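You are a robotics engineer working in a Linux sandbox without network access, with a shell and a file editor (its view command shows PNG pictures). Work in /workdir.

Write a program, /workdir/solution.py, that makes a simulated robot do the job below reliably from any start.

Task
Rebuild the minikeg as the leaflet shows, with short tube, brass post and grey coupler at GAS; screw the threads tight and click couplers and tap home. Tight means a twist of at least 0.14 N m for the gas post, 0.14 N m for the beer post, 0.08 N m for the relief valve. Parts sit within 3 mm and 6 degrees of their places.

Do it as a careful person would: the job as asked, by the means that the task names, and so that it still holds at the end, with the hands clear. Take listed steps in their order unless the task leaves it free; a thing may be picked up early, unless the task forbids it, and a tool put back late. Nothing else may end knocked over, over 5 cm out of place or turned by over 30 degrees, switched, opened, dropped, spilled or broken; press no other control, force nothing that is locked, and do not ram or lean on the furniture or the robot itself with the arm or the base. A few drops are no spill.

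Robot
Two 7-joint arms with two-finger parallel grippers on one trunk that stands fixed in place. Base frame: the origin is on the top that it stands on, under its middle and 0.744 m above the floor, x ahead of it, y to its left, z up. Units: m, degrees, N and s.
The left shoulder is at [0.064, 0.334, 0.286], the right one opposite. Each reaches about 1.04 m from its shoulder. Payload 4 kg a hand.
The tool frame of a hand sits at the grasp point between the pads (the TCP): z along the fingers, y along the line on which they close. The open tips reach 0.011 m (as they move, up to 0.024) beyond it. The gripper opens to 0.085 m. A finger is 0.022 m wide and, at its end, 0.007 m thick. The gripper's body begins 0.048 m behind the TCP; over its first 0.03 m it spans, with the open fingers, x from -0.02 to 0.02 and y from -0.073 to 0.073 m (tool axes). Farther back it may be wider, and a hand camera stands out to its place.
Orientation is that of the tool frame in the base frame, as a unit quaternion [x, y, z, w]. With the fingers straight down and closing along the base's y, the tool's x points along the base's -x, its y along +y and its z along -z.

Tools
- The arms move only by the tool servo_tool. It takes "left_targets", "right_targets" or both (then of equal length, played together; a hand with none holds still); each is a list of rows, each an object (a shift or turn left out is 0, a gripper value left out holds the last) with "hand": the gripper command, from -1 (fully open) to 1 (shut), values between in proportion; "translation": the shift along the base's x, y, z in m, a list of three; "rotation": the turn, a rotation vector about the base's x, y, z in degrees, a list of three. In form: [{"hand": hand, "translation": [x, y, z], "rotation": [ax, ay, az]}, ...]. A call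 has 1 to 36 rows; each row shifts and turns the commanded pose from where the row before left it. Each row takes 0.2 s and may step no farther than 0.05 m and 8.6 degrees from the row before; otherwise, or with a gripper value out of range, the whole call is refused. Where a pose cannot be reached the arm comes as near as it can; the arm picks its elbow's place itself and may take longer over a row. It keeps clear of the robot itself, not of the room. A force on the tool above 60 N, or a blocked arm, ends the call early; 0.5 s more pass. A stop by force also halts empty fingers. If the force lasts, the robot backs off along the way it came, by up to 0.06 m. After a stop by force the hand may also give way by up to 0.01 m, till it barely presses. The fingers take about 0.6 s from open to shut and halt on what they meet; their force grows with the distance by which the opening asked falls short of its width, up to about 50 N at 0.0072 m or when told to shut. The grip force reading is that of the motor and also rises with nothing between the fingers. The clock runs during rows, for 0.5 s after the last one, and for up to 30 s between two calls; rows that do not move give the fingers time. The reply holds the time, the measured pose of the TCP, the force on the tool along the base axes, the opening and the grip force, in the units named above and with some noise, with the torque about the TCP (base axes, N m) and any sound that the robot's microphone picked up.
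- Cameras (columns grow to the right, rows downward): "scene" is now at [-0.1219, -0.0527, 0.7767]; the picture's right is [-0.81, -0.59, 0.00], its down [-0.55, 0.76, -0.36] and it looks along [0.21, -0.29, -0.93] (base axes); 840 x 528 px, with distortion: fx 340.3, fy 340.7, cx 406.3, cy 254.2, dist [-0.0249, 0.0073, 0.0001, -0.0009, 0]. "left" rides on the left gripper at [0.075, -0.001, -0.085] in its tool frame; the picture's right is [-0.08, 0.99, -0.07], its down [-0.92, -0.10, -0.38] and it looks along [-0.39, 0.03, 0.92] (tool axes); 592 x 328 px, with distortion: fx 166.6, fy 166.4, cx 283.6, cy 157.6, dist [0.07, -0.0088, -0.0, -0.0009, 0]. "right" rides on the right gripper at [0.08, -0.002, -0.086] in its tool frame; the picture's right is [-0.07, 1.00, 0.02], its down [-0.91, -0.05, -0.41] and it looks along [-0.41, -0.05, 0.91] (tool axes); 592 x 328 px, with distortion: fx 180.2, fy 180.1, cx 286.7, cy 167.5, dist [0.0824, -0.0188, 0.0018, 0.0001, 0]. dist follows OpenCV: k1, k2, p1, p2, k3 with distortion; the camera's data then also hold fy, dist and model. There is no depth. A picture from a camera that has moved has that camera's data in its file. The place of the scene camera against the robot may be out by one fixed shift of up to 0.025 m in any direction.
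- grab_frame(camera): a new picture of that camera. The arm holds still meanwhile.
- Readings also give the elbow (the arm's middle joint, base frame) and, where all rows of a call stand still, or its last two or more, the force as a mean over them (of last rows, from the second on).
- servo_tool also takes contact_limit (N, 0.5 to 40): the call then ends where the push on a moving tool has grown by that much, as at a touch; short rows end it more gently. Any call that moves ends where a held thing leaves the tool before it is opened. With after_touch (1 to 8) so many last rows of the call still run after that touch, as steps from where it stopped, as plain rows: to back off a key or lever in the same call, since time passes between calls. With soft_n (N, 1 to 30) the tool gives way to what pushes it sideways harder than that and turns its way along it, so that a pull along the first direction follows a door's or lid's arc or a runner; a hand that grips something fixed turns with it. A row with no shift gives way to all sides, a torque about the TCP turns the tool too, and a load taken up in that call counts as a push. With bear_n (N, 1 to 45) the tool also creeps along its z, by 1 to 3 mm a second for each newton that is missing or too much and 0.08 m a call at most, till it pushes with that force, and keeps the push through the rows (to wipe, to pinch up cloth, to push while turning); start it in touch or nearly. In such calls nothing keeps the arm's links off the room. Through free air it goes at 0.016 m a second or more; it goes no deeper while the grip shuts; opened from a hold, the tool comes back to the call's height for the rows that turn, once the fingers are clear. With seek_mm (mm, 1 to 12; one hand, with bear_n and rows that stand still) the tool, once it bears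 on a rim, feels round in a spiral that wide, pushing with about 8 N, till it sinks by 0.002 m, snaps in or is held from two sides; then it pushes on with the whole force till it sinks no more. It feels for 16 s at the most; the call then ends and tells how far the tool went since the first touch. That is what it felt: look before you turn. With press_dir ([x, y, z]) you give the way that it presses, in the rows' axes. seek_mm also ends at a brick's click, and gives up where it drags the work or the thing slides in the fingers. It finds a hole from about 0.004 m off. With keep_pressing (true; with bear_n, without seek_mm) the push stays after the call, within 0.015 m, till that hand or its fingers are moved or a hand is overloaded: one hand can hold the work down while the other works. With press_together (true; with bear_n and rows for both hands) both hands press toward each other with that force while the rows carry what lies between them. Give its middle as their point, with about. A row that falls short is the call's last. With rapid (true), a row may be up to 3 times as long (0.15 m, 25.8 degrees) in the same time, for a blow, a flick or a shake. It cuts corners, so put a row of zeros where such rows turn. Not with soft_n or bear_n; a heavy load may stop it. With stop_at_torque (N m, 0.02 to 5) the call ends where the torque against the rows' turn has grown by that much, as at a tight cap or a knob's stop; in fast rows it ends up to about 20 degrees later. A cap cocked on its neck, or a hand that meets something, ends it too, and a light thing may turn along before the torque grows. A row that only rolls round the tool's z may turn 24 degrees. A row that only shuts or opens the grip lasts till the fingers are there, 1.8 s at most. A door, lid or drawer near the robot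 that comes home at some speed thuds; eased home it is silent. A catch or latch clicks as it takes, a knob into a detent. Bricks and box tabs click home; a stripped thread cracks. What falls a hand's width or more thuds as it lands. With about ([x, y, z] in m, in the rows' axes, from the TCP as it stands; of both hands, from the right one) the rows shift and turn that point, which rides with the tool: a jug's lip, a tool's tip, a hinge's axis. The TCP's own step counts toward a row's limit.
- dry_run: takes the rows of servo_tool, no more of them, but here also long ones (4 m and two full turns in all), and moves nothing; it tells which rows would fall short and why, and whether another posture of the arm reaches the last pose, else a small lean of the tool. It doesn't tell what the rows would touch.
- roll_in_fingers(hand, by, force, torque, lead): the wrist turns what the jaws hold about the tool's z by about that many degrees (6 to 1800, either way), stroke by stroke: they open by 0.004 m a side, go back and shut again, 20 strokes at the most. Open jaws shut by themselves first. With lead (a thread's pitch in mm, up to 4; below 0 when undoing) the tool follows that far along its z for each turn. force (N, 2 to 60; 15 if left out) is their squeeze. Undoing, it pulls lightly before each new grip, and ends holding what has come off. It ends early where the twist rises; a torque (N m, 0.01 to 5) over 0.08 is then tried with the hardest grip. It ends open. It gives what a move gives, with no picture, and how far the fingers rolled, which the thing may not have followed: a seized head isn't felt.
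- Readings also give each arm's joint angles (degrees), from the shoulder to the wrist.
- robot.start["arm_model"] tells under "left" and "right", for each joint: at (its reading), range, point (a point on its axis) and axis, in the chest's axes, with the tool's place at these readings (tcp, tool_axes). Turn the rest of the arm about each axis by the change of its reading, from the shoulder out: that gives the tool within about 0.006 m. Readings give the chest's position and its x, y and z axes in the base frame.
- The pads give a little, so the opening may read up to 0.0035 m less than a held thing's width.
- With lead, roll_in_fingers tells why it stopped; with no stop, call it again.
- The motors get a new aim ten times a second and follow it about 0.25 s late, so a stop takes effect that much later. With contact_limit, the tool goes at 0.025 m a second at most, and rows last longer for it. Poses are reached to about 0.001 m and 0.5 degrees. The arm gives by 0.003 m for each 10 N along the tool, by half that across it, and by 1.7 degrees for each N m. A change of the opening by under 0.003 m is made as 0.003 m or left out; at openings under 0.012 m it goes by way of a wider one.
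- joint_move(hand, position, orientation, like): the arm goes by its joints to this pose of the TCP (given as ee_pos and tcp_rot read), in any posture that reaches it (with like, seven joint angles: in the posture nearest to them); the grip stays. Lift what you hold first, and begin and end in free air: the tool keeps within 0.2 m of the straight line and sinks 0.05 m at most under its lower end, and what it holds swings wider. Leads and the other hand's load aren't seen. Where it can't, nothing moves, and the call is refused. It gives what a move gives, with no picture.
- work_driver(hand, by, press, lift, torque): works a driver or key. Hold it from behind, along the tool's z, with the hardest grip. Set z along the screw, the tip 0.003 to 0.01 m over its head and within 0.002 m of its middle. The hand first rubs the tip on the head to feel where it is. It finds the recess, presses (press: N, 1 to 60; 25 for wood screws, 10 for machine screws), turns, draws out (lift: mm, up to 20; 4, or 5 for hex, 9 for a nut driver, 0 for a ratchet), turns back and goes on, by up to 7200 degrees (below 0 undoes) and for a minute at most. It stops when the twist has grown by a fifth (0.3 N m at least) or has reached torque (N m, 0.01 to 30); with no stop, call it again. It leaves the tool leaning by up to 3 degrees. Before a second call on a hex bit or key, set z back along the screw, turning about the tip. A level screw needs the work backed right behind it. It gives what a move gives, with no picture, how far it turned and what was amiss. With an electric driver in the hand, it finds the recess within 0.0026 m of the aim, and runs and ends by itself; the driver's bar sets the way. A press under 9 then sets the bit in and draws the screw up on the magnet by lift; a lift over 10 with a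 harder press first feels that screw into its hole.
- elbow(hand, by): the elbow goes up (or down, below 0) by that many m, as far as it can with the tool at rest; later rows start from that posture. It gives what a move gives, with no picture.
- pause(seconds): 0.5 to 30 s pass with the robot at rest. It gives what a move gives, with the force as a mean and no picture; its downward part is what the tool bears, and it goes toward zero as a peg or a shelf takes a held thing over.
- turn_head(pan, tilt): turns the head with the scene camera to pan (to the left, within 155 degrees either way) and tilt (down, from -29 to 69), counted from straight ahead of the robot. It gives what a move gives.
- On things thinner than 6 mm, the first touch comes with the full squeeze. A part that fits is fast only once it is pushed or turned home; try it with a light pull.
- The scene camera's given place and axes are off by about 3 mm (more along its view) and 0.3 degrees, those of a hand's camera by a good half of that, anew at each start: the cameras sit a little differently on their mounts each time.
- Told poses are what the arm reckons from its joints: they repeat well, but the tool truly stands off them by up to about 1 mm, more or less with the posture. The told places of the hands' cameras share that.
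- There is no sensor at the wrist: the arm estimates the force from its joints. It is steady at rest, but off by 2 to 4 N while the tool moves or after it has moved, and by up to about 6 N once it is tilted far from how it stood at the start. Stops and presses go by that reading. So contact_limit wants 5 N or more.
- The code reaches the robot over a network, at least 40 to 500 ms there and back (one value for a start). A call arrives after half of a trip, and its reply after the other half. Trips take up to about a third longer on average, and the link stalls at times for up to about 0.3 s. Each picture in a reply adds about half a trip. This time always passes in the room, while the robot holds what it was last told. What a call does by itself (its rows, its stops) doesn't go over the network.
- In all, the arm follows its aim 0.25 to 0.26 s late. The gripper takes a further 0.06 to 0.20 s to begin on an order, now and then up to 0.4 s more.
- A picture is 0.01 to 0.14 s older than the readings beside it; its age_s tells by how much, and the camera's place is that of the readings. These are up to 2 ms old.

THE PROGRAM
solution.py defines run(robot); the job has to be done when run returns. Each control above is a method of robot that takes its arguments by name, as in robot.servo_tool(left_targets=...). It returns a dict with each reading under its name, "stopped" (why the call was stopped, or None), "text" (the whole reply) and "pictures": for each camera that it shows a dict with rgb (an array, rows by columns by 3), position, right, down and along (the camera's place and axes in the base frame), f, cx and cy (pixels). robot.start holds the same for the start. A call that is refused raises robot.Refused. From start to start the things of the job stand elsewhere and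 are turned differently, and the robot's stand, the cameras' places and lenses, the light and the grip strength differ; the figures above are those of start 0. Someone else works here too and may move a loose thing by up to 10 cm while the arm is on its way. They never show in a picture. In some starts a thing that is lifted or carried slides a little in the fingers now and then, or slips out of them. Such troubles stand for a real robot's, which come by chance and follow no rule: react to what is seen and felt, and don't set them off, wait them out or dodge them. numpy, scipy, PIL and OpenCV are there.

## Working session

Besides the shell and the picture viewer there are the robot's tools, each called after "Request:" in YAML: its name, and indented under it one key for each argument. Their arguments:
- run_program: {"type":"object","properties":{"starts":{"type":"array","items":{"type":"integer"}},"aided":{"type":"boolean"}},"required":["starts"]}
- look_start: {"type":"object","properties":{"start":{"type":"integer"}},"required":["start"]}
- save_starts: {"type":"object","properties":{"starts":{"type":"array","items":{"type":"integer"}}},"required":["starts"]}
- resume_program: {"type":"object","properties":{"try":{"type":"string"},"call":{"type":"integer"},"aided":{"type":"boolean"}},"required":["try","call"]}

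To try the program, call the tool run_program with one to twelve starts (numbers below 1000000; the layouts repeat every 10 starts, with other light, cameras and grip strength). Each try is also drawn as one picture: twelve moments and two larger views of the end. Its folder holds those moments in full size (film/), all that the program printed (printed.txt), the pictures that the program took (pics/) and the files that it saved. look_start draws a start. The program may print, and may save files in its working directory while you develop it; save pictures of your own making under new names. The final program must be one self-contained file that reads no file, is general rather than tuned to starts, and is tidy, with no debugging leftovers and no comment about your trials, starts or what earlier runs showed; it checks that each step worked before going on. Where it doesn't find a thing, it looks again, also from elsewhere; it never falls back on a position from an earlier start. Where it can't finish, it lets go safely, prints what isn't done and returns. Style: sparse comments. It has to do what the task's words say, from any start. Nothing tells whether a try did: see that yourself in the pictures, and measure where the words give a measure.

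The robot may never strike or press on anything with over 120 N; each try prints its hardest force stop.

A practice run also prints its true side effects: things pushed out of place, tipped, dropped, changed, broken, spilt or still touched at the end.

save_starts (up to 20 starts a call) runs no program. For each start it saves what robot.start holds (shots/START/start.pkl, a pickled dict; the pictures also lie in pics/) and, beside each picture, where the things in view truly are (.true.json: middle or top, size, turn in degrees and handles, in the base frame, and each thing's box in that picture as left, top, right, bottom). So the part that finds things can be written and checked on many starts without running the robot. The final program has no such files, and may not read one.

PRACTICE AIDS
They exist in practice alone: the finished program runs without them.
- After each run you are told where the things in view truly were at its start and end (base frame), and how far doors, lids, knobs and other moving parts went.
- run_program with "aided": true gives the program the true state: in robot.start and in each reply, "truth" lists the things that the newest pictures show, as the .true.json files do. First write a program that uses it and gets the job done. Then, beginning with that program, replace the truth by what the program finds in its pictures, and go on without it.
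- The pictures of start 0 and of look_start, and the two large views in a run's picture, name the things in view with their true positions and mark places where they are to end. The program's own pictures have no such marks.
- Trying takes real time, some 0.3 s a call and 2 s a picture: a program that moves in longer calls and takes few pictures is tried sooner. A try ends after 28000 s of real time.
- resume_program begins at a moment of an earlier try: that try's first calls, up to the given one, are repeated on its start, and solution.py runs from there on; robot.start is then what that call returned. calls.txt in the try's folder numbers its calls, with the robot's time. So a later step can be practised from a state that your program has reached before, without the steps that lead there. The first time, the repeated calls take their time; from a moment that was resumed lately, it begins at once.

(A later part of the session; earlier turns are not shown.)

```bash
cd /workdir; cat src/10_geometry.py src/20_parts.py src/90_run.py
```

```text
"""Rebuilds the minikeg: relief valve, dip tubes, poppets, posts, couplers and tap."""
from collections import Counter
from contextlib import suppress
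from copy import copy
from dataclasses import dataclass, replace
from functools import cached_property
from itertools import islice, pairwise

import cv2
import numpy as np
from scipy.sparse.csgraph import dijkstra
from scipy.spatial.transform import Rotation

MM = 0.001
UP = np.array([0.0, 0.0, 1.0])


class Trouble(Exception):
    """A step did not work out, but may be tried again."""


class Refusal(Trouble):
    """The robot would not run a call."""


class Impasse(Exception):
    """The job cannot go on."""


# ---------------------------------------------------------------- geometry

def unit(v):
    v = np.asarray(v, float)
    return v / np.linalg.norm(v, axis=-1, keepdims=True)


def pose(at=(0, 0, 0), turn=(0, 0, 0)):
    """4x4 transform from a position and a rotation vector in radians."""
    T = np.eye(4)
    T[:3, :3] = cv2.Rodrigues(np.asarray(turn, float))[0]
    T[:3, 3] = at
    return T


def spin(axis, degrees):
    return pose(turn=np.radians(degrees) * np.eye(3)['xyz'.index(axis)])


def raised(T, height):
    return pose(height * UP) @ T


def apply(T, points):
    return np.asarray(points, float) @ T[:3, :3].T + T[:3, 3]


def inverse(T):
    return np.linalg.inv(T)


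def turn_between(A, B):
    """Rotation vector that takes the orientation of A to that of B."""
    return Rotation.from_matrix(B[:3, :3] @ A[:3, :3].T).as_rotvec()


def degrees_between(a, b):
    return np.degrees(np.arccos(np.clip(np.dot(unit(a), unit(b)), -1, 1)))


def angle_about(axis, a, b):
    """Radians from a to b round an axis that is square to both."""
    return np.arctan2((np.cross(a, b) * axis).sum(-1), (a * b).sum(-1))


def heading(v):
    return np.degrees(np.arctan2(v[1], v[0]))


def flat_distance(a, b):
    return np.linalg.norm(np.asarray(a)[..., :2] - np.asarray(b)[..., :2], axis=-1)


class Solid:
    """Convex body turned from a profile of (height, radius) pairs in mm."""

    def __init__(self, profile, paint='steel', sides=28, place=np.eye(4), stretch=(1, 1), weight=1.0):
        height, radius = np.array(profile, float).T * MM
        angle = (np.arange(sides) + 0.5) * 2 * np.pi / sides
        radius = radius / np.cos(np.pi / sides) ** (1 if sides < 8 else 0.5)
        ring = np.stack([np.outer(radius, np.cos(angle)) * stretch[0], np.outer(radius, np.sin(angle)) * stretch[1],
                         np.repeat(height[:, None], sides, 1)], -1)
        ring = apply(place, ring)
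        after = np.roll(ring, -1, 1)
        normals = unit(np.cross(after[:-1] - ring[:-1], ring[1:] - ring[:-1])).reshape(-1, 3)
        self.normals = np.vstack([normals, -place[:3, 2], place[:3, 2]])
        anchors = np.vstack([ring[:-1].reshape(-1, 3), ring[0, 0], ring[-1, 0]])
        self.offsets = (self.normals * anchors).sum(1)
        face = np.arange(len(normals)).reshape(-1, sides)
        below = np.vstack([np.full(sides, len(normals)), face])
        above = np.vstack([face, np.full(sides, len(normals) + 1)])
        self.starts = np.vstack([ring.reshape(-1, 3), ring[:-1].reshape(-1, 3)])
        self.ends = np.vstack([after.reshape(-1, 3), ring[1:].reshape(-1, 3)])
        self.left = np.concatenate([below.ravel(), np.roll(face, 1, 1).ravel()])
        self.right = np.concatenate([above.ravel(), face.ravel()])
        self.sharp = (self.normals[self.left] * self.normals[self.right]).sum(1) < 0.75
        self.corners = ring.reshape(-1, 3)
        self.middle = self.corners.mean(0)
        self.paint, self.weight = paint, weight

    def cylinder(self):
        """Ends and radius of the cylinder round the solid."""
        axis = self.normals[-1]
        along = (self.corners - self.middle) @ axis
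        radius = np.linalg.norm(self.corners - self.middle - along[:, None] * axis, axis=1).max()
        return self.middle + along.min() * axis, self.middle + along.max() * axis, radius

    def moved(self, T):
        other = copy(self)
        other.starts, other.ends, other.corners, other.middle = (apply(T, p) for p in (self.starts, self.ends, self.corners, self.middle))
        other.normals = self.normals @ T[:3, :3].T
        other.offsets = self.offsets + other.normals @ T[:3, 3]
        return other

    def crossing(self, eye, points):
        """Where the lines from the eye (0) through the points (1) enter the solid; inf if they miss it."""
        rate = (points - eye) @ self.normals.T
        with np.errstate(divide='ignore', invalid='ignore'):
            t = (self.offsets - self.normals @ eye) / rate
        enter = np.where(rate < 0, t, -np.inf).max(1)
        leave = np.where(rate > 0, t, np.inf).min(1)
        return np.where((enter < leave) & (leave > 0), enter, np.inf)


def box(low, high, **more):
    low, high = np.array(low, float), np.array(high, float)
    centre = pose((low + high) / 2 * [MM, MM, 0])
    place = more.pop('place', np.eye(4)) @ centre
    return Solid([(low[2], 1), (high[2], 1)], sides=4, stretch=(high - low)[:2] / 2, place=place, **more)


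def hole(height, radius, **more):
    return Solid([(height - 0.05, radius), (height + 0.05, radius)], 'hole', **more)


def outline(solids, eye, spacing):
    """Visible edges of a body: points, directions, weights, and whether each borders on the background."""
    found = []
    for index, s in enumerate(solids):
        facing = s.normals @ eye > s.offsets
        rim = facing[s.left] != facing[s.right]
        shown = np.flatnonzero(rim | (facing[s.left] & s.sharp))
        span = s.ends[shown] - s.starts[shown]
        seen = np.linalg.norm(np.cross(span, unit(s.starts[shown] - eye)), axis=1)
        count = np.ceil(seen / spacing + 1e-9).astype(int)
        edge = np.repeat(np.arange(len(shown)), count)
        along = (np.arange(len(edge)) - (np.cumsum(count) - count)[edge] + 0.5) / count[edge]
        found.append(np.column_stack([s.starts[shown][edge] + along[:, None] * span[edge], unit(span)[edge],
                                      (seen / count)[edge] * s.weight, rim[shown][edge], np.full(len(edge), index)]))
    found = np.vstack(found)
    found = found[found[:, 6] > 0.02 * spacing]
    points, owner = found[:, :3], found[:, 8]
    nearest = np.full(len(points), np.inf)
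    for index, s in enumerate(solids):
        others = owner != index
        nearest[others] = np.minimum(nearest[others], s.crossing(eye, points[others]))
    keep = nearest > 1 - 1e-5
    outer = (found[:, 7] > 0) & np.isinf(nearest)
    return points[keep], found[keep, 3:6], found[keep, 6], outer[keep]


# ---------------------------------------------------------------- the kit (sizes in mm, origin at a part's foot)

def post(paint):
    return [Solid([(0, 13), (26, 13)], paint, sides=6), Solid([(26, 12.7), (29, 12.6), (29.6, 11.2)], paint, weight=0.5),
            Solid([(29.6, 7.6), (46.7, 7.6), (48, 6.3)], paint), hole(0, 9.8), hole(48, 4.1)]


def coupler(paint):
    return [Solid([(0, 14.4), (38.6, 14.4), (42, 11.9)], paint), Solid([(3, 16.5), (10.2, 16.5)], paint), hole(0, 10.2)]


def tube(length, radius=4.3):
    return [Solid([(length - 1.3, 8), (length, 8)]), Solid([(0, radius), (length - 1.3, radius)]), hole(length, 3.5)]


def pipe(start, end, radius, **more):
    """A steel pipe between two points (x, z)."""
    out, up = np.subtract(end, start)
    place = pose([start[0] * MM, 0, start[1] * MM]) @ spin('y', np.degrees(np.arctan2(out, up)))
    return Solid([(0, radius), (np.hypot(out, up), radius)], place=place, **more)


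SHAPES = {
    'relief valve': [Solid([(8.8, 10), (26, 10), (27, 9)], 'red'), Solid([(0, 4.3), (8.8, 4.3)], 'brass', weight=1.5),
                     Solid([(27, 2.2), (29, 2.2)], 'pin', weight=0.5)],
    'short tube': tube(44),
    'long tube': tube(127),
    'poppet': [Solid([(7.5, 5.9), (20, 6.1)]), Solid([(20, 2.9), (39.5, 2.9), (41, 1.8)]), Solid([(0, 2.8), (7.5, 2.8)], weight=0.5)],
    'gas post': post('brass'),
    'beer post': post('steel'),
    'gas coupler': coupler('grey') + [pipe((14.3, 30), (35.5, 30), 3.6, weight=1.5)],
    'beer coupler': coupler('black') + [hole(42, 5.5)],
    'tap': [Solid([(15, 9.9), (38.7, 9.9), (41, 7.5)]), Solid([(41, 4), (69.4, 7), (73, 5.5)], 'blue'),
            Solid([(0, 5), (15, 5)], weight=0.3), pipe((9.8, 30.3), (39.7, 30.3), 3.5), pipe((39.7, 30.3), (46, 21), 3.5, weight=0.5)],
}

# Of thin, shiny parts that lie on their side, a picture shows the highlight rather than the outline.
HIGHLIGHTS = {
    'short tube': tube(44, 3),
    'long tube': tube(127, 3),
    'poppet': [Solid([(8.5, 5), (19, 5)], weight=0.7), Solid([(19, 1.9), (40, 1.9), (41, 1.3)]), Solid([(0.3, 1.7), (8.5, 1.7)])],
}
TUBE_ENDS = [Solid([(125.7, 7.6), (127, 7.6)]), Solid([(0.1, 4.3), (125.7, 4.3)], weight=0), hole(0, 3.8)]

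POSTS = ('gas post', 'beer post')
LENGTH = {kind: max(s.corners[:, 2].max() for s in solids if s.paint != 'hole') for kind, solids in SHAPES.items()}

# How a part can rest: its tilt, its roll about its own axis, and the turn after which it looks the same.
RESTS = {
    'relief valve': [(90, 0, 360), (0, 0, 0), (180, 0, 0)],
    'short tube': [(0, 0, 0), (84.6, 0, 360), (180, 0, 0)],
    'long tube': [(88.2, 0, 360), (0, 0, 0)],
    'poppet': [(0, 0, 0), (90, 0, 360)],
    'gas post': [(90, 0, 360), (0, 0, 60), (180, 0, 60)],
    'beer post': [(90, 0, 360), (0, 0, 60), (180, 0, 60)],
    'gas coupler': [(93.5, 73, 360), (93.5, -73, 360), (0, 0, 360), (180, 0, 360)],
    'beer coupler': [(93.9, 0, 360), (0, 0, 0), (180, 0, 0)],
    'tap': [(90, 82, 360), (90, -82, 360), (0, 0, 360)],
}


def resting(kind, tilt, roll):
    """Pose of a part that rests on z = 0 with its middle over the origin."""
    T = spin('y', tilt) @ spin('z', roll) @ pose([0, 0, -LENGTH[kind] / 2])
    return raised(T, -min(apply(T, s.corners)[:, 2].min() for s in SHAPES[kind] if s.paint != 'hole'))


# How deep a part may stand in a block's hole.
SINKS = {'relief valve': 8.8 * MM, 'short tube': 42 * MM, 'long tube': 125 * MM, 'poppet': 7.5 * MM, 'tap': 15 * MM}

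PORTS = {'GAS': np.array([-58, 0, 0]) * MM, 'BEER': np.array([58, 0, 0]) * MM, 'lid': np.array([0, -32, 0]) * MM}


def port(name, paint):
    place = pose(PORTS[name])
    return [Solid([(141.4, 16), (142.2, 16)], paint, place=place),
            Solid([(142.2, 9.15), (152.3, 9.15), (153.4, 8)], place=place, weight=0.3), hole(152, 5.3, place=place)]


KEG_RADIUS, KEG_TOP, BOSS_TOP = 96 * MM, 142 * MM, 153.4
KEG_PORTS = port('GAS', 'red') + port('BEER', 'blue')
KEG_BODY = [Solid([(9, 94.5), (123, 94.5), (141.2, 83)], sides=48, weight=0.3), Solid([(0, 96), (9, 96)], 'black', 48, weight=0.3)]
KEG_LID = [Solid([(141.2, 1), (142, 1)], stretch=(32, 56), weight=0.3), hole(152, 5, place=pose(PORTS['lid']))]
KEG = KEG_BODY + KEG_PORTS + KEG_LID
BAIL = [pipe(a, b, 2.2).moved(pose(0.151 * UP) @ spin('x', -90)) for a, b in pairwise([(-20, 10), (-14, 44), (14, 44), (20, 10)])]
BAIL += [pipe((x, 143), (x, 153), 2.2).moved(pose([0, 0.01, 0])) for x in (-20, 20)]

TABLE = np.array([0.75, 1.4])
LEAFLET = [box([-1, -210, 0], [0, 210, 305], place=spin('y', -30)), box([-193, -210, 0], [-2, 210, 1])]
BLOCKS = np.array([[190, 60, 40], [190, 60, 20], [190, 20, 60], [190, 40, 60]]) * MM


def run(robot):
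    link = Link(robot)
    arms, scene = [Arm(link, 'left'), Arm(link, 'right')], Scene()
    planner = Planner(arms, scene)
    survey = Survey(Eyes(link, arms, planner))
    assembly = Assembly(survey, Tactics(planner))
    try:
        survey.room()
        assembly.complete()
    except (Trouble, Impasse) as trouble:
        print(f'Stopped: {trouble}. Not fitted:', ', '.join(f'{seat.kind} ({seat.port})' for seat in scene.empty_seats()))
        with suppress(Impasse):
            assembly.recover()
    for arm in arms:
        with suppress(Trouble, Impasse):
            survey.eyes.park(arm)
```

```bash
cd /workdir; cat src/40_motion.py
```

```text
# ---------------------------------------------------------------- the robot

def tip_reach(opening):
    """How far the fingertips stand beyond the TCP."""
    return -0.0327 + np.sqrt(0.05715 ** 2 - (opening / 2 - 0.0057) ** 2)


def hand_balls(opening):
    """Balls (x, y, z, radius) that cover the hand; the first PAD_BALLS of them are the pads."""
    half, tip = opening / 2, tip_reach(opening)
    spots = [(0, 0.004)] + [(x, z) for x in (-0.0075, 0.0075) for z in (0.004, 0.017, 0.029)]
    pads = [(x, s * (half + 0.0035), tip - z, 0.0045) for s in (-1, 1) for x, z in spots]
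    near, far = np.array([half + 0.012, tip - 0.05]), np.array([0.046 + 0.13 * opening, -0.062 - 0.17 * opening])
    links = [(0, s * y, z, 0.021) for s in (-1, 1) for y, z in np.linspace(near, far, 3)]
    body = [(0, -0.02, -0.07, 0.026), (0, 0.02, -0.07, 0.026), (-0.044, 0, -0.094, 0.021), (0.08, 0, -0.095, 0.031)]
    body += [(0.062, y, -0.152, 0.027) for y in (-0.03, 0, 0.03)] + [(0, 0, -z, 0.045) for z in (0.122, 0.16, 0.2, 0.24)]
    return np.array(pads + links + body)


PAD_BALLS, WIDE, LIGHT_GIVE = 14, 0.085, 1.2 * MM


def part_balls(kind):
    """Balls that cover a part, in its own frame."""
    balls = []
    for a, b, radius in (solid.cylinder() for solid in SHAPES[kind] if solid.paint != 'hole'):
        length = np.linalg.norm(b - a)
        inset = min(radius, length / 2) * unit(b - a)
        balls += [[*centre, radius] for centre in np.linspace(a + inset, b - inset, int(length / 0.015) + 1)]
    return np.array(balls)


@dataclass
class Obstacle:
    """A box, or a cylinder round its z, with its middle at T."""
    T: np.ndarray
    half: np.ndarray
    round: bool = False

    def distance(self, points):
        local = np.abs((points - self.T[:3, 3]) @ self.T[:3, :3])
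        x, y, z = np.moveaxis(local, -1, 0)
        over = [np.hypot(x, y) - self.half[0]] if self.round else [x - self.half[0], y - self.half[1]]
        over = np.array(over + [z - self.half[2]])
        return np.sqrt((np.maximum(over, 0) ** 2).sum(0)) + np.minimum(over.max(0), 0)

    def hides(self, eye, points):
        """Whether the obstacle stands between the eye and each point."""
        start, ends = apply(inverse(self.T), eye), apply(inverse(self.T), points)
        rate = ends - start + 1e-12
        a, b = (-self.half - start) / rate, (self.half - start) / rate
        enter, leave = np.minimum(a, b), np.maximum(a, b)
        if self.round:
            square = (rate[..., :2] ** 2).sum(-1)
            middle = -(rate[..., :2] @ start[:2]) / square
            chord = middle ** 2 - (start[:2] @ start[:2] - self.half[0] ** 2) / square
            chord = np.where(chord > 0, np.sqrt(np.abs(chord)), -9)
            enter[..., :2], leave[..., :2] = (middle - chord)[..., None], (middle + chord)[..., None]
        return np.maximum(enter.max(-1), 0) < np.minimum(leave.min(-1), 1)


def column(foot, radius, height):
    return Obstacle(pose(np.add(foot, height / 2 * UP)), np.array([radius, radius, height / 2]), True)


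def rod(a, b, radius):
    axis = unit(b - a)
    across = np.cross(UP, axis)
    T = pose((a + b) / 2, unit(across + 1e-9) * np.arccos(np.clip(axis[2], -1, 1)))
    return Obstacle(T, np.array([radius, radius, np.linalg.norm(b - a) / 2]), True)


def rods(solids, T, margin):
    """Obstacles round the solids of a body."""
    cylinders = [solid.cylinder() for solid in solids if solid.paint != 'hole']
    return [rod(*apply(T, [a - margin * unit(b - a), b + margin * unit(b - a)]), radius + margin) for a, b, radius in cylinders]


def finger_boxes(tool, opening):
    """Boxes round what a hand's camera sees of its own gripper."""
    half, tip = opening / 2, tip_reach(opening)
    boxes = [Obstacle(pose([0, 0, -0.078]), np.array([0.022, 0.05, 0.033]))]
    for s in (-1, 1):
        near, far = np.array([0, s * (half + 0.012), tip - 0.04]), np.array([0, s * (0.032 + 0.13 * opening), -0.075])
        link = pose((near + far) / 2) @ spin('x', -np.degrees(np.arctan2(*(near - far)[1:])))
        boxes += [Obstacle(pose([0, s * (half + 0.0035), tip - 0.025]), np.array([0.012, 0.0047, 0.025])),
                  Obstacle(pose([0, s * (half + 0.011), tip - 0.03]), np.array([0.009, 0.007, 0.026])),
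                  Obstacle(link, np.array([0.021, 0.017, np.linalg.norm(near - far) / 2 + 0.008]))]
    return [Obstacle(tool @ b.T, b.half) for b in boxes]


MAST = [column([0, 0, 0], 0.055, 0.12), Obstacle(pose([-0.005, 0, 0.14]), np.array([0.075, 0.04, 0.08])),
        rod(np.array([0, 0, 0.15]), np.array([-0.15, 0, 0.72]), 0.028), column([-0.14, 0, 0.68], 0.13, 0.25)]


class Link:
    """The robot's controls, their newest readings, and how many push fits have been heard to click and not to pop."""

    def __init__(self, robot):
        self.robot = robot
        self.readings = dict(robot.start)
        self.knocks = self.clicks = 0

    def call(self, control, **arguments):
        try:
            reply = getattr(self.robot, control)(**arguments)
        except self.robot.Refused as refusal:
            raise Refusal(f'{control} was refused: {refusal}')
        self.readings.update(reply)
        heard = str(reply.get('heard'))
        self.clicks += heard.count('snap') + heard.count('click') - heard.count('pop')
        return reply


class Arm:
    """One arm: its readings, its kinematics and its plain moves. The aim is the pose last commanded."""

    def __init__(self, link, name):
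        self.link, self.name = link, name
        start = link.robot.start
        model = start['arm_model'][name]
        origin, axes = np.array(start['chest position']), np.array(start['chest axes']).T
        self.zero = np.radians(model['at'])
        self.low, self.high = np.radians(model['range']).T
        self.pivots = origin + np.array(model['point']) @ axes.T
        self.axes = unit(np.array(model['axis']) @ axes.T)
        self.tcp, self.tool_axes = origin + axes @ model['tcp'], axes @ np.array(model['tool_axes']).T
        self.base = self.pivots[0] * [1, 1, 0]
        self.rest = self.base + [0.17, 0.29 * np.sign(self.base[1]), 0.36]
        self.plate = Obstacle(pose(self.base), np.array([0.054, 0.054, 0.02]))
        self.camera_fix = np.eye(4)
        self.aim, self.load = self.tool, None

    def reading(self, what):
        return np.array(self.link.readings[f'{self.name}_{what}'], float)

    @property
    def tool(self):
        T = pose(self.reading('ee_pos'))
        T[:3, :3] = Rotation.from_quat(self.reading('tcp_rot')).as_matrix()
        return T

    @property
    def joints(self):
        return np.radians(self.reading('joint angles'))

    @property
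    def opening(self):
        return float(self.reading('gripper_width'))

    @property
    def force(self):
        return np.linalg.norm(self.reading('ft_force'))

    def forward(self, q):
        """For each posture: the tool's pose, and a point on and the direction of each joint's axis."""
        change = np.atleast_2d(q) - self.zero
        R, t = np.tile(np.eye(3), (len(change), 1, 1)), np.zeros((len(change), 3))
        pivots, axes = [], []
        for pivot, axis, angle in zip(self.pivots, self.axes, change.T[:, :, None, None]):
            pivots.append(R @ pivot + t)
            axes.append(R @ axis)
            K = np.cross(np.eye(3), axis)
            R = R @ (np.eye(3) + np.sin(angle) * K + (1 - np.cos(angle)) * (K @ K))
            t = pivots[-1] - R @ pivot
        T = np.tile(np.eye(4), (len(change), 1, 1))
        T[:, :3, :3], T[:, :3, 3] = R @ self.tool_axes, R @ self.tcp + t
        return T, np.stack(pivots, 1), np.stack(axes, 1)

    def solve(self, goals, q, rounds=14):
        """Postures for tool poses, from the seeds q whose third joint is kept; also whether each is valid."""
        q = np.array(q, float)
        for _ in range(rounds):
            T, pivots, axes = self.forward(q)
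            turn = Rotation.from_matrix(goals[:, :3, :3] @ T[:, :3, :3].transpose(0, 2, 1)).as_rotvec()
            error = np.hstack([goals[:, :3, 3] - T[:, :3, 3], 0.3 * turn])
            J = np.concatenate([np.cross(axes, T[:, None, :3, 3] - pivots), 0.3 * axes], 2)
            J[:, 2] = 0
            step = (J @ np.linalg.solve(J.transpose(0, 2, 1) @ J + 5e-5 * np.eye(6), error[..., None]))[..., 0]
            q += step / np.maximum(1, np.abs(step).max(1, keepdims=True) / 0.7)
        q = (q + np.pi) % (2 * np.pi) - np.pi
        margin = np.radians([8, 5, 8, 1.2, 8, 4, 7])
        within = ((q > self.low + margin) & (q < self.high - margin)).all(1) & (q[:, 3] > np.radians(13))
        return q, within & (np.linalg.norm(error, axis=1) < 0.001)

    def seeds(self, goals, swivel):
        """Elbow-up postures close to those for the tool poses."""
        wrist = goals[:, :3, 3] - 0.31 * goals[:, :3, 2] - self.pivots[1]
        ahead = np.cross(self.axes[1], UP)
        out = np.hypot(wrist[:, 0], wrist[:, 1])
        span = np.clip(np.hypot(out, wrist[:, 2]), 0.2, 0.73)
        q = np.zeros((len(goals), 7))
        q[:, 0] = self.zero[0] + self.axes[0, 2] * (np.arctan2(wrist[:, 1], wrist[:, 0]) - np.arctan2(ahead[1], ahead[0]))
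        q[:, 1] = np.arctan2(out, wrist[:, 2]) - np.arccos((0.421 ** 2 + span ** 2 - 0.314 ** 2) / (2 * 0.421 * span))
        q[:, 3] = np.pi - np.arccos((0.421 ** 2 + 0.314 ** 2 - span ** 2) / (2 * 0.421 * 0.314))
        q[:, 2] = swivel
        T, _, axes = self.forward(q)
        bend = np.cross(T[:, :3, 2], goals[:, :3, 2])
        q[:, 4] = angle_about(axes[:, 4], axes[:, 5], bend)
        q[:, 5] = np.clip(np.arctan2(np.linalg.norm(bend, axis=1), (T[:, :3, 2] * goals[:, :3, 2]).sum(1)), 0.3, 2.2)
        T, _, axes = self.forward(q)
        q[:, 6] = angle_about(axes[:, 6], T[:, :3, 1], goals[:, :3, 1])
        return q

    def balls(self, q, opening, load=None):
        """Centres and radii of balls that cover pads, hand, load, forearm and upper arm, in this order."""
        T, pivots, _ = self.forward(q)
        hand = hand_balls(opening)
        if load is not None:
            carried = part_balls(load.kind)
            hand = np.vstack([hand, np.column_stack([apply(load.T, carried[:, :3]), carried[:, 3]])])
        centres = [hand[:, :3] @ T[:, :3, :3].transpose(0, 2, 1) + T[:, None, :3, 3]]
        for a, b, count in ((5, 3, 6), (3, 1, 7)):
            share = np.arange(count)[:, None] / count
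            centres.append(pivots[:, None, a] * (1 - share) + pivots[:, None, b] * share)
        return np.concatenate(centres, 1), np.concatenate([hand[:, 3], np.full(6, 0.055), np.full(7, 0.062)])

    def limbs(self):
        """The arm as it stands now, as obstacles."""
        T, pivots, _ = self.forward(self.joints)
        T, pivots = T[0], pivots[0]
        beyond = [(a - 0.05 * unit(b - a), b + 0.05 * unit(b - a)) for a, b in (pivots[[1, 3]], pivots[[3, 5]])]
        return [column(self.base, 0.05, 0.33), rod(*beyond[0], 0.06), rod(*beyond[1], 0.055),
                rod(apply(T, [0, 0, -0.35]), apply(T, [0, 0, -0.1]), 0.05),
                Obstacle(T @ pose([0.02, 0, -0.07]), np.array([0.08, 0.075, 0.1]))]

    def command(self, control, aim, **arguments):
        """Runs a move. A stop that it did not ask for is trouble, and a third knock ends the job."""
        stopped = self.link.call(control, **arguments)['stopped']
        self.aim = self.tool if stopped else aim
        if stopped and 'left the tool' in stopped:
            raise Trouble('it has slipped out of the hand')
        if stopped and not {'contact_limit', 'stop_at_torque'} & set(arguments):
            self.link.knocks += 1
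            raise (Impasse if self.link.knocks > 2 else Trouble)(stopped)
        return not stopped

    def slide(self, goal, step=0.04, **options):
        """Straight move of the tool; tells whether it ran to its end."""
        shift, turn = goal[:3, 3] - self.aim[:3, 3], np.degrees(turn_between(self.aim, goal))
        count = int(np.clip(np.ceil(max(np.linalg.norm(shift) / step, np.linalg.norm(turn) / 8)), 1, 36))
        rows = [{'translation': (shift / count).tolist(), 'rotation': (turn / count).tolist()}] * count
        return self.command('servo_tool', goal, **{f'{self.name}_targets': rows}, **options)

    def miss(self, goal):
        """Distance from a pose, with a turn counted at a lever of 0.1 m."""
        return np.linalg.norm(goal[:3, 3] - self.tool[:3, 3]) + 0.1 * np.linalg.norm(turn_between(self.tool, goal))

    def settle(self, goal):
        """Straight move through free air, checked at its end."""
        for _ in range(2):
            self.slide(goal, 0.015)
            if self.miss(goal) < 2.5 * MM:
                return
            self.aim = self.tool
        raise Trouble('the hand does not get to its place')

    def feel(self, goal):
        """Slow, straight move; tells whether it got there, and backs off from a touch."""
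        back = self.aim[:3, 3] - goal[:3, 3]
        if np.linalg.norm(back) < 0.1 * MM or self.slide(goal, 0.006, contact_limit=10):
            return True
        self.slide(pose(0.012 * unit(back)) @ self.aim)
        self.aim = self.tool
        return False

    @property
    def give(self):
        """How far the tool is held above its aim."""
        return self.tool[2, 3] - self.aim[2, 3]

    def lower(self, depth, give=LIGHT_GIVE):
        """Lowers the tool in small steps, by that depth at most, till it rests on something; tells whether it does."""
        end = self.aim[2, 3] - depth
        while self.give < give:
            if self.aim[2, 3] < end + 0.1 * MM:
                return False
            self.slide(raised(self.aim, max(end - self.aim[2, 3], -2 * MM)))
        self.ease_off()
        return True

    def ease_off(self):
        self.slide(raised(self.aim, self.give - 0.3 * MM), 1.5 * MM)

    def rise(self, height):
        self.slide(raised(self.aim, height), 0.02)

    def set_opening(self, opening):
        rows = [{'hand': float(np.clip(1 - opening / 0.0425, -1, 1))}]
        self.command('servo_tool', self.aim, **{f'{self.name}_targets': rows})

    def roll(self, degrees, torque, lead):
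        """Grips, rolls clockwise and opens; gives the reason for a stop."""
        stopped = self.link.call('roll_in_fingers', hand=self.name, by=degrees, torque=torque, lead=lead)['stopped']
        self.aim = self.tool
        return stopped or ''

    def swing(self, q, splits=2):
        """Move by the joints to a posture, in halves where the robot finds no way in one."""
        goal = self.forward(q)[0][0]
        try:
            self.command('joint_move', goal, hand=self.name, position=goal[:3, 3].tolist(), like=np.degrees(q).tolist(),
                         orientation=Rotation.from_matrix(goal[:3, :3]).as_quat().tolist())
        except Refusal:
            if not splits:
                raise
            for posture in ((self.joints + q) / 2, q):
                self.swing(posture, splits - 1)


@dataclass
class Approach:
    """A way to a tool pose: the posture at a hover above it, and the posture at the pose."""
    arm: Arm
    index: int
    goal: np.ndarray
    hover: np.ndarray
    posture: np.ndarray
    cost: float


class Planner:
    """Finds postures and paths that keep an arm clear of what is known to be in the room."""

    def __init__(self, arms, scene):
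        self.arms, self.scene = arms, scene
        self.random = np.random.default_rng(0)

    def other(self, arm):
        return self.arms[1 - self.arms.index(arm)]

    def gaps(self, points, skip, more=()):
        """Distance from each point to the table or the nearest thing on it."""
        gaps = points[..., 2] - self.scene.table_z
        low, high = points.reshape(-1, 3).min(0, initial=9), points.reshape(-1, 3).max(0, initial=-9)
        for obstacle in [*self.scene.obstacles(skip), *MAST, *more]:
            if obstacle.distance((low + high) / 2) < np.linalg.norm(high - low) / 2 + 0.1:
                gaps = np.minimum(gaps, obstacle.distance(points))
        return gaps

    def hand_fits(self, goals, opening, skip=()):
        """Whether there is room for the hand alone at each tool pose."""
        balls = hand_balls(opening)
        centres = balls[:, :3] @ goals[..., :3, :3].swapaxes(-1, -2) + goals[..., None, :3, 3]
        return (self.gaps(centres, skip) > balls[:, 3]).all(-1)

    def clearance(self, arm, q, opening, load=None, skip=(), moving=False):
        """For each posture, the smallest gap at the pads and load, and the smallest gap elsewhere."""
        centres, radii = arm.balls(q, opening, load)
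        hand = len(radii) - 13
        gaps = self.gaps(centres, skip, self.other(arm).limbs()[:None if moving else 1])
        gaps[:, :hand + 1] = np.minimum(gaps[:, :hand + 1], column(arm.base, 0.06, 0.34).distance(centres[:, :hand + 1]))
        upper = np.linalg.norm(centres[:, :hand, None] - centres[:, None, -7:], axis=-1).min(2) - 0.062
        gaps[:, :hand] = np.minimum(gaps[:, :hand], upper)
        gaps -= radii
        fine = np.r_[:PAD_BALLS, len(hand_balls(opening)):hand]
        return gaps[:, fine].min(1), np.delete(gaps[:, :-2], fine, 1).min(1)

    def approaches(self, arm, goals, opening, lift, load=None, skip=()):
        """Ways to those of the tool poses that the arm can reach straight down from a hover, best first."""
        goals = np.reshape(goals, (-1, 4, 4))
        swivels = np.radians([0, 30, -30, 65, -65])
        near = np.flatnonzero(np.linalg.norm(goals[:, :3, 3] - 0.31 * goals[:, :3, 2] - arm.pivots[1], axis=1) < 0.75)
        near = near[self.hand_fits(goals[near], opening, skip)]
        index, swivel = np.tile(near, len(swivels)), np.repeat(swivels, len(near))
        if not len(index):
            return []
        q, ok = arm.solve(goals[index], arm.seeds(goals[index], swivel))
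        index, q = index[ok], q[ok]
        if not len(index):
            return []
        hover, ok = arm.solve(pose(lift * UP) @ goals[index], q, 7)
        ok &= (np.abs(hover - q).max(1) < 1.0) & (np.minimum(q[:, 5], hover[:, 5]) > np.radians(10))
        index, q, hover = index[ok], q[ok], hover[ok]
        if not len(index):
            return []
        steps = np.linspace(0, 1, 2 + int(lift / 0.03))[:, None, None] if lift else np.zeros((1, 1, 1))
        fine, wide = self.clearance(arm, (q + steps * (hover - q)).reshape(-1, 7), opening, None, skip)
        fine, wide = fine.reshape(len(steps), -1).min(0), wide.reshape(len(steps), -1).min(0)
        ok = (fine > 0) & (wide > 0.002) if lift else (fine > 0.018) & (wide > 0.008)
        if load is not None:
            ok &= self.clearance(arm, hover, opening, load, skip)[0] > 0.003
        to_limit = np.degrees(np.minimum(np.minimum(q, hover) - arm.low, arm.high - np.maximum(q, hover)))
        cost = (0.25 * np.abs(hover - arm.joints).max(1) + 0.5 * np.abs(q[:, 2]) + (np.clip(1 - to_limit / 25, 0, 1) ** 2).sum(1)
                + 3 * np.clip(1 - wide / 0.03, 0, 1) ** 2 + np.clip(1 - q[:, 5] / 0.5, 0, 1))
        order = [i for i in np.argsort(cost) if ok[i]]
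        best = {index[i]: i for i in reversed(order)}
        return [Approach(arm, index[i], goals[index[i]], hover[i], q[i], cost[i]) for i in order if best[index[i]] == i]

    def detours(self, arm, start, goal, count):
        """Postures over those given and between them, with the hand higher."""
        shares = np.r_[[0] * 3, [1] * 3, [0.5] * 3, np.clip(self.random.uniform(-0.3, 1.3, count), 0, 1)][:, None]
        shifts = np.vstack([np.outer([0.05, 0.12, 0.2] * 3, UP), self.random.uniform([-0.15, -0.15, 0.03], [0.15, 0.15, 0.35], (count, 3))])
        seeds = start + shares * (goal - start)
        poses, (first, last) = arm.forward(seeds)[0], arm.forward([start, goal])[0][:, :3, 3]
        poses[:, :3, 3] = first + shares * (last - first) + shifts
        found, ok = arm.solve(poses, seeds)
        return found[ok & (np.abs(found - seeds).max(1) < 2)]

    def route(self, arm, start, goal, opening, load, moving=False):
        """Postures to pass on the way between two; a load stays over the table, and if possible well within its edges."""
        ends = np.array([start, goal])
        levers = np.array([0.6, 0.6, 0.3, 0.55, 0.25, 0.33, 0.1])

        def gaps(q):
            return np.minimum(*self.clearance(arm, q, opening, load, moving=moving))
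        end_gaps, end_places = gaps(ends), arm.forward(ends)[0][:, :3, 3]

        def free(q, margin):
            places = arm.forward(q)[0][:, :3, 3]
            apart = np.linalg.norm(places[:, None] - end_places, axis=2)
            clear = gaps(q) > np.minimum(margin, (np.minimum(end_gaps, 0.02) - 0.003 + 0.2 * apart).min(1))
            inside = self.scene.inside_table
            return clear & (load is None or inside(places) > min(10 * margin - 0.07, inside(end_places).min() - margin))

        def joined(a, b, margin):
            return free(np.linspace(a, b, 8 + int(np.linalg.norm((a - b) * levers) / 0.015)), margin).all()

        if joined(*ends, 0.025):
            return ends
        for count, margin in ((12, 0.025), (40, 0.018), (70, 0.008)):
            vias = np.vstack([ends, self.detours(arm, *ends, count)])
            nodes = vias[free(vias, margin)]
            lengths = np.linalg.norm((nodes[:, None] - nodes) * levers, axis=2) + 0.08
            for share in (0.5, 0.25, 0.75):
                a, b = np.nonzero(np.triu(np.isfinite(lengths)))
                blocked = ~free(nodes[a] + share * (nodes[b] - nodes[a]), margin)
                lengths[a[blocked], b[blocked]] = lengths[b[blocked], a[blocked]] = np.inf
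            while (onward := dijkstra(lengths, indices=1, return_predecessors=True)[1])[0] >= 0:
                path = [0]
                while path[-1] != 1 and joined(nodes[path[-1]], nodes[onward[path[-1]]], margin):
                    path.append(onward[path[-1]])
                if path[-1] == 1:
                    return nodes[path]
                lengths[path[-1], onward[path[-1]]] = lengths[onward[path[-1]], path[-1]] = np.inf
        return []

    def travel(self, arm, goal):
        """Moves the arm to a posture, if a path leads there."""
        path = self.route(arm, arm.joints, goal, arm.opening, arm.load, moving=True)
        for a, b in zip(path, path[1:]):
            hops = int((np.abs(b - a) / np.r_[[0.8] * 6, 2]).max()) + 1
            for q in np.linspace(a, b, hops + 1)[1:]:
                if np.abs(q - arm.joints).max() > 0.005:
                    arm.swing(q)
        return len(path) > 0


def from_above(at, direction):
    """Tool pose with the fingers down and the camera's side toward a direction in degrees."""
    return pose(at) @ spin('z', direction) @ spin('x', 180)
```

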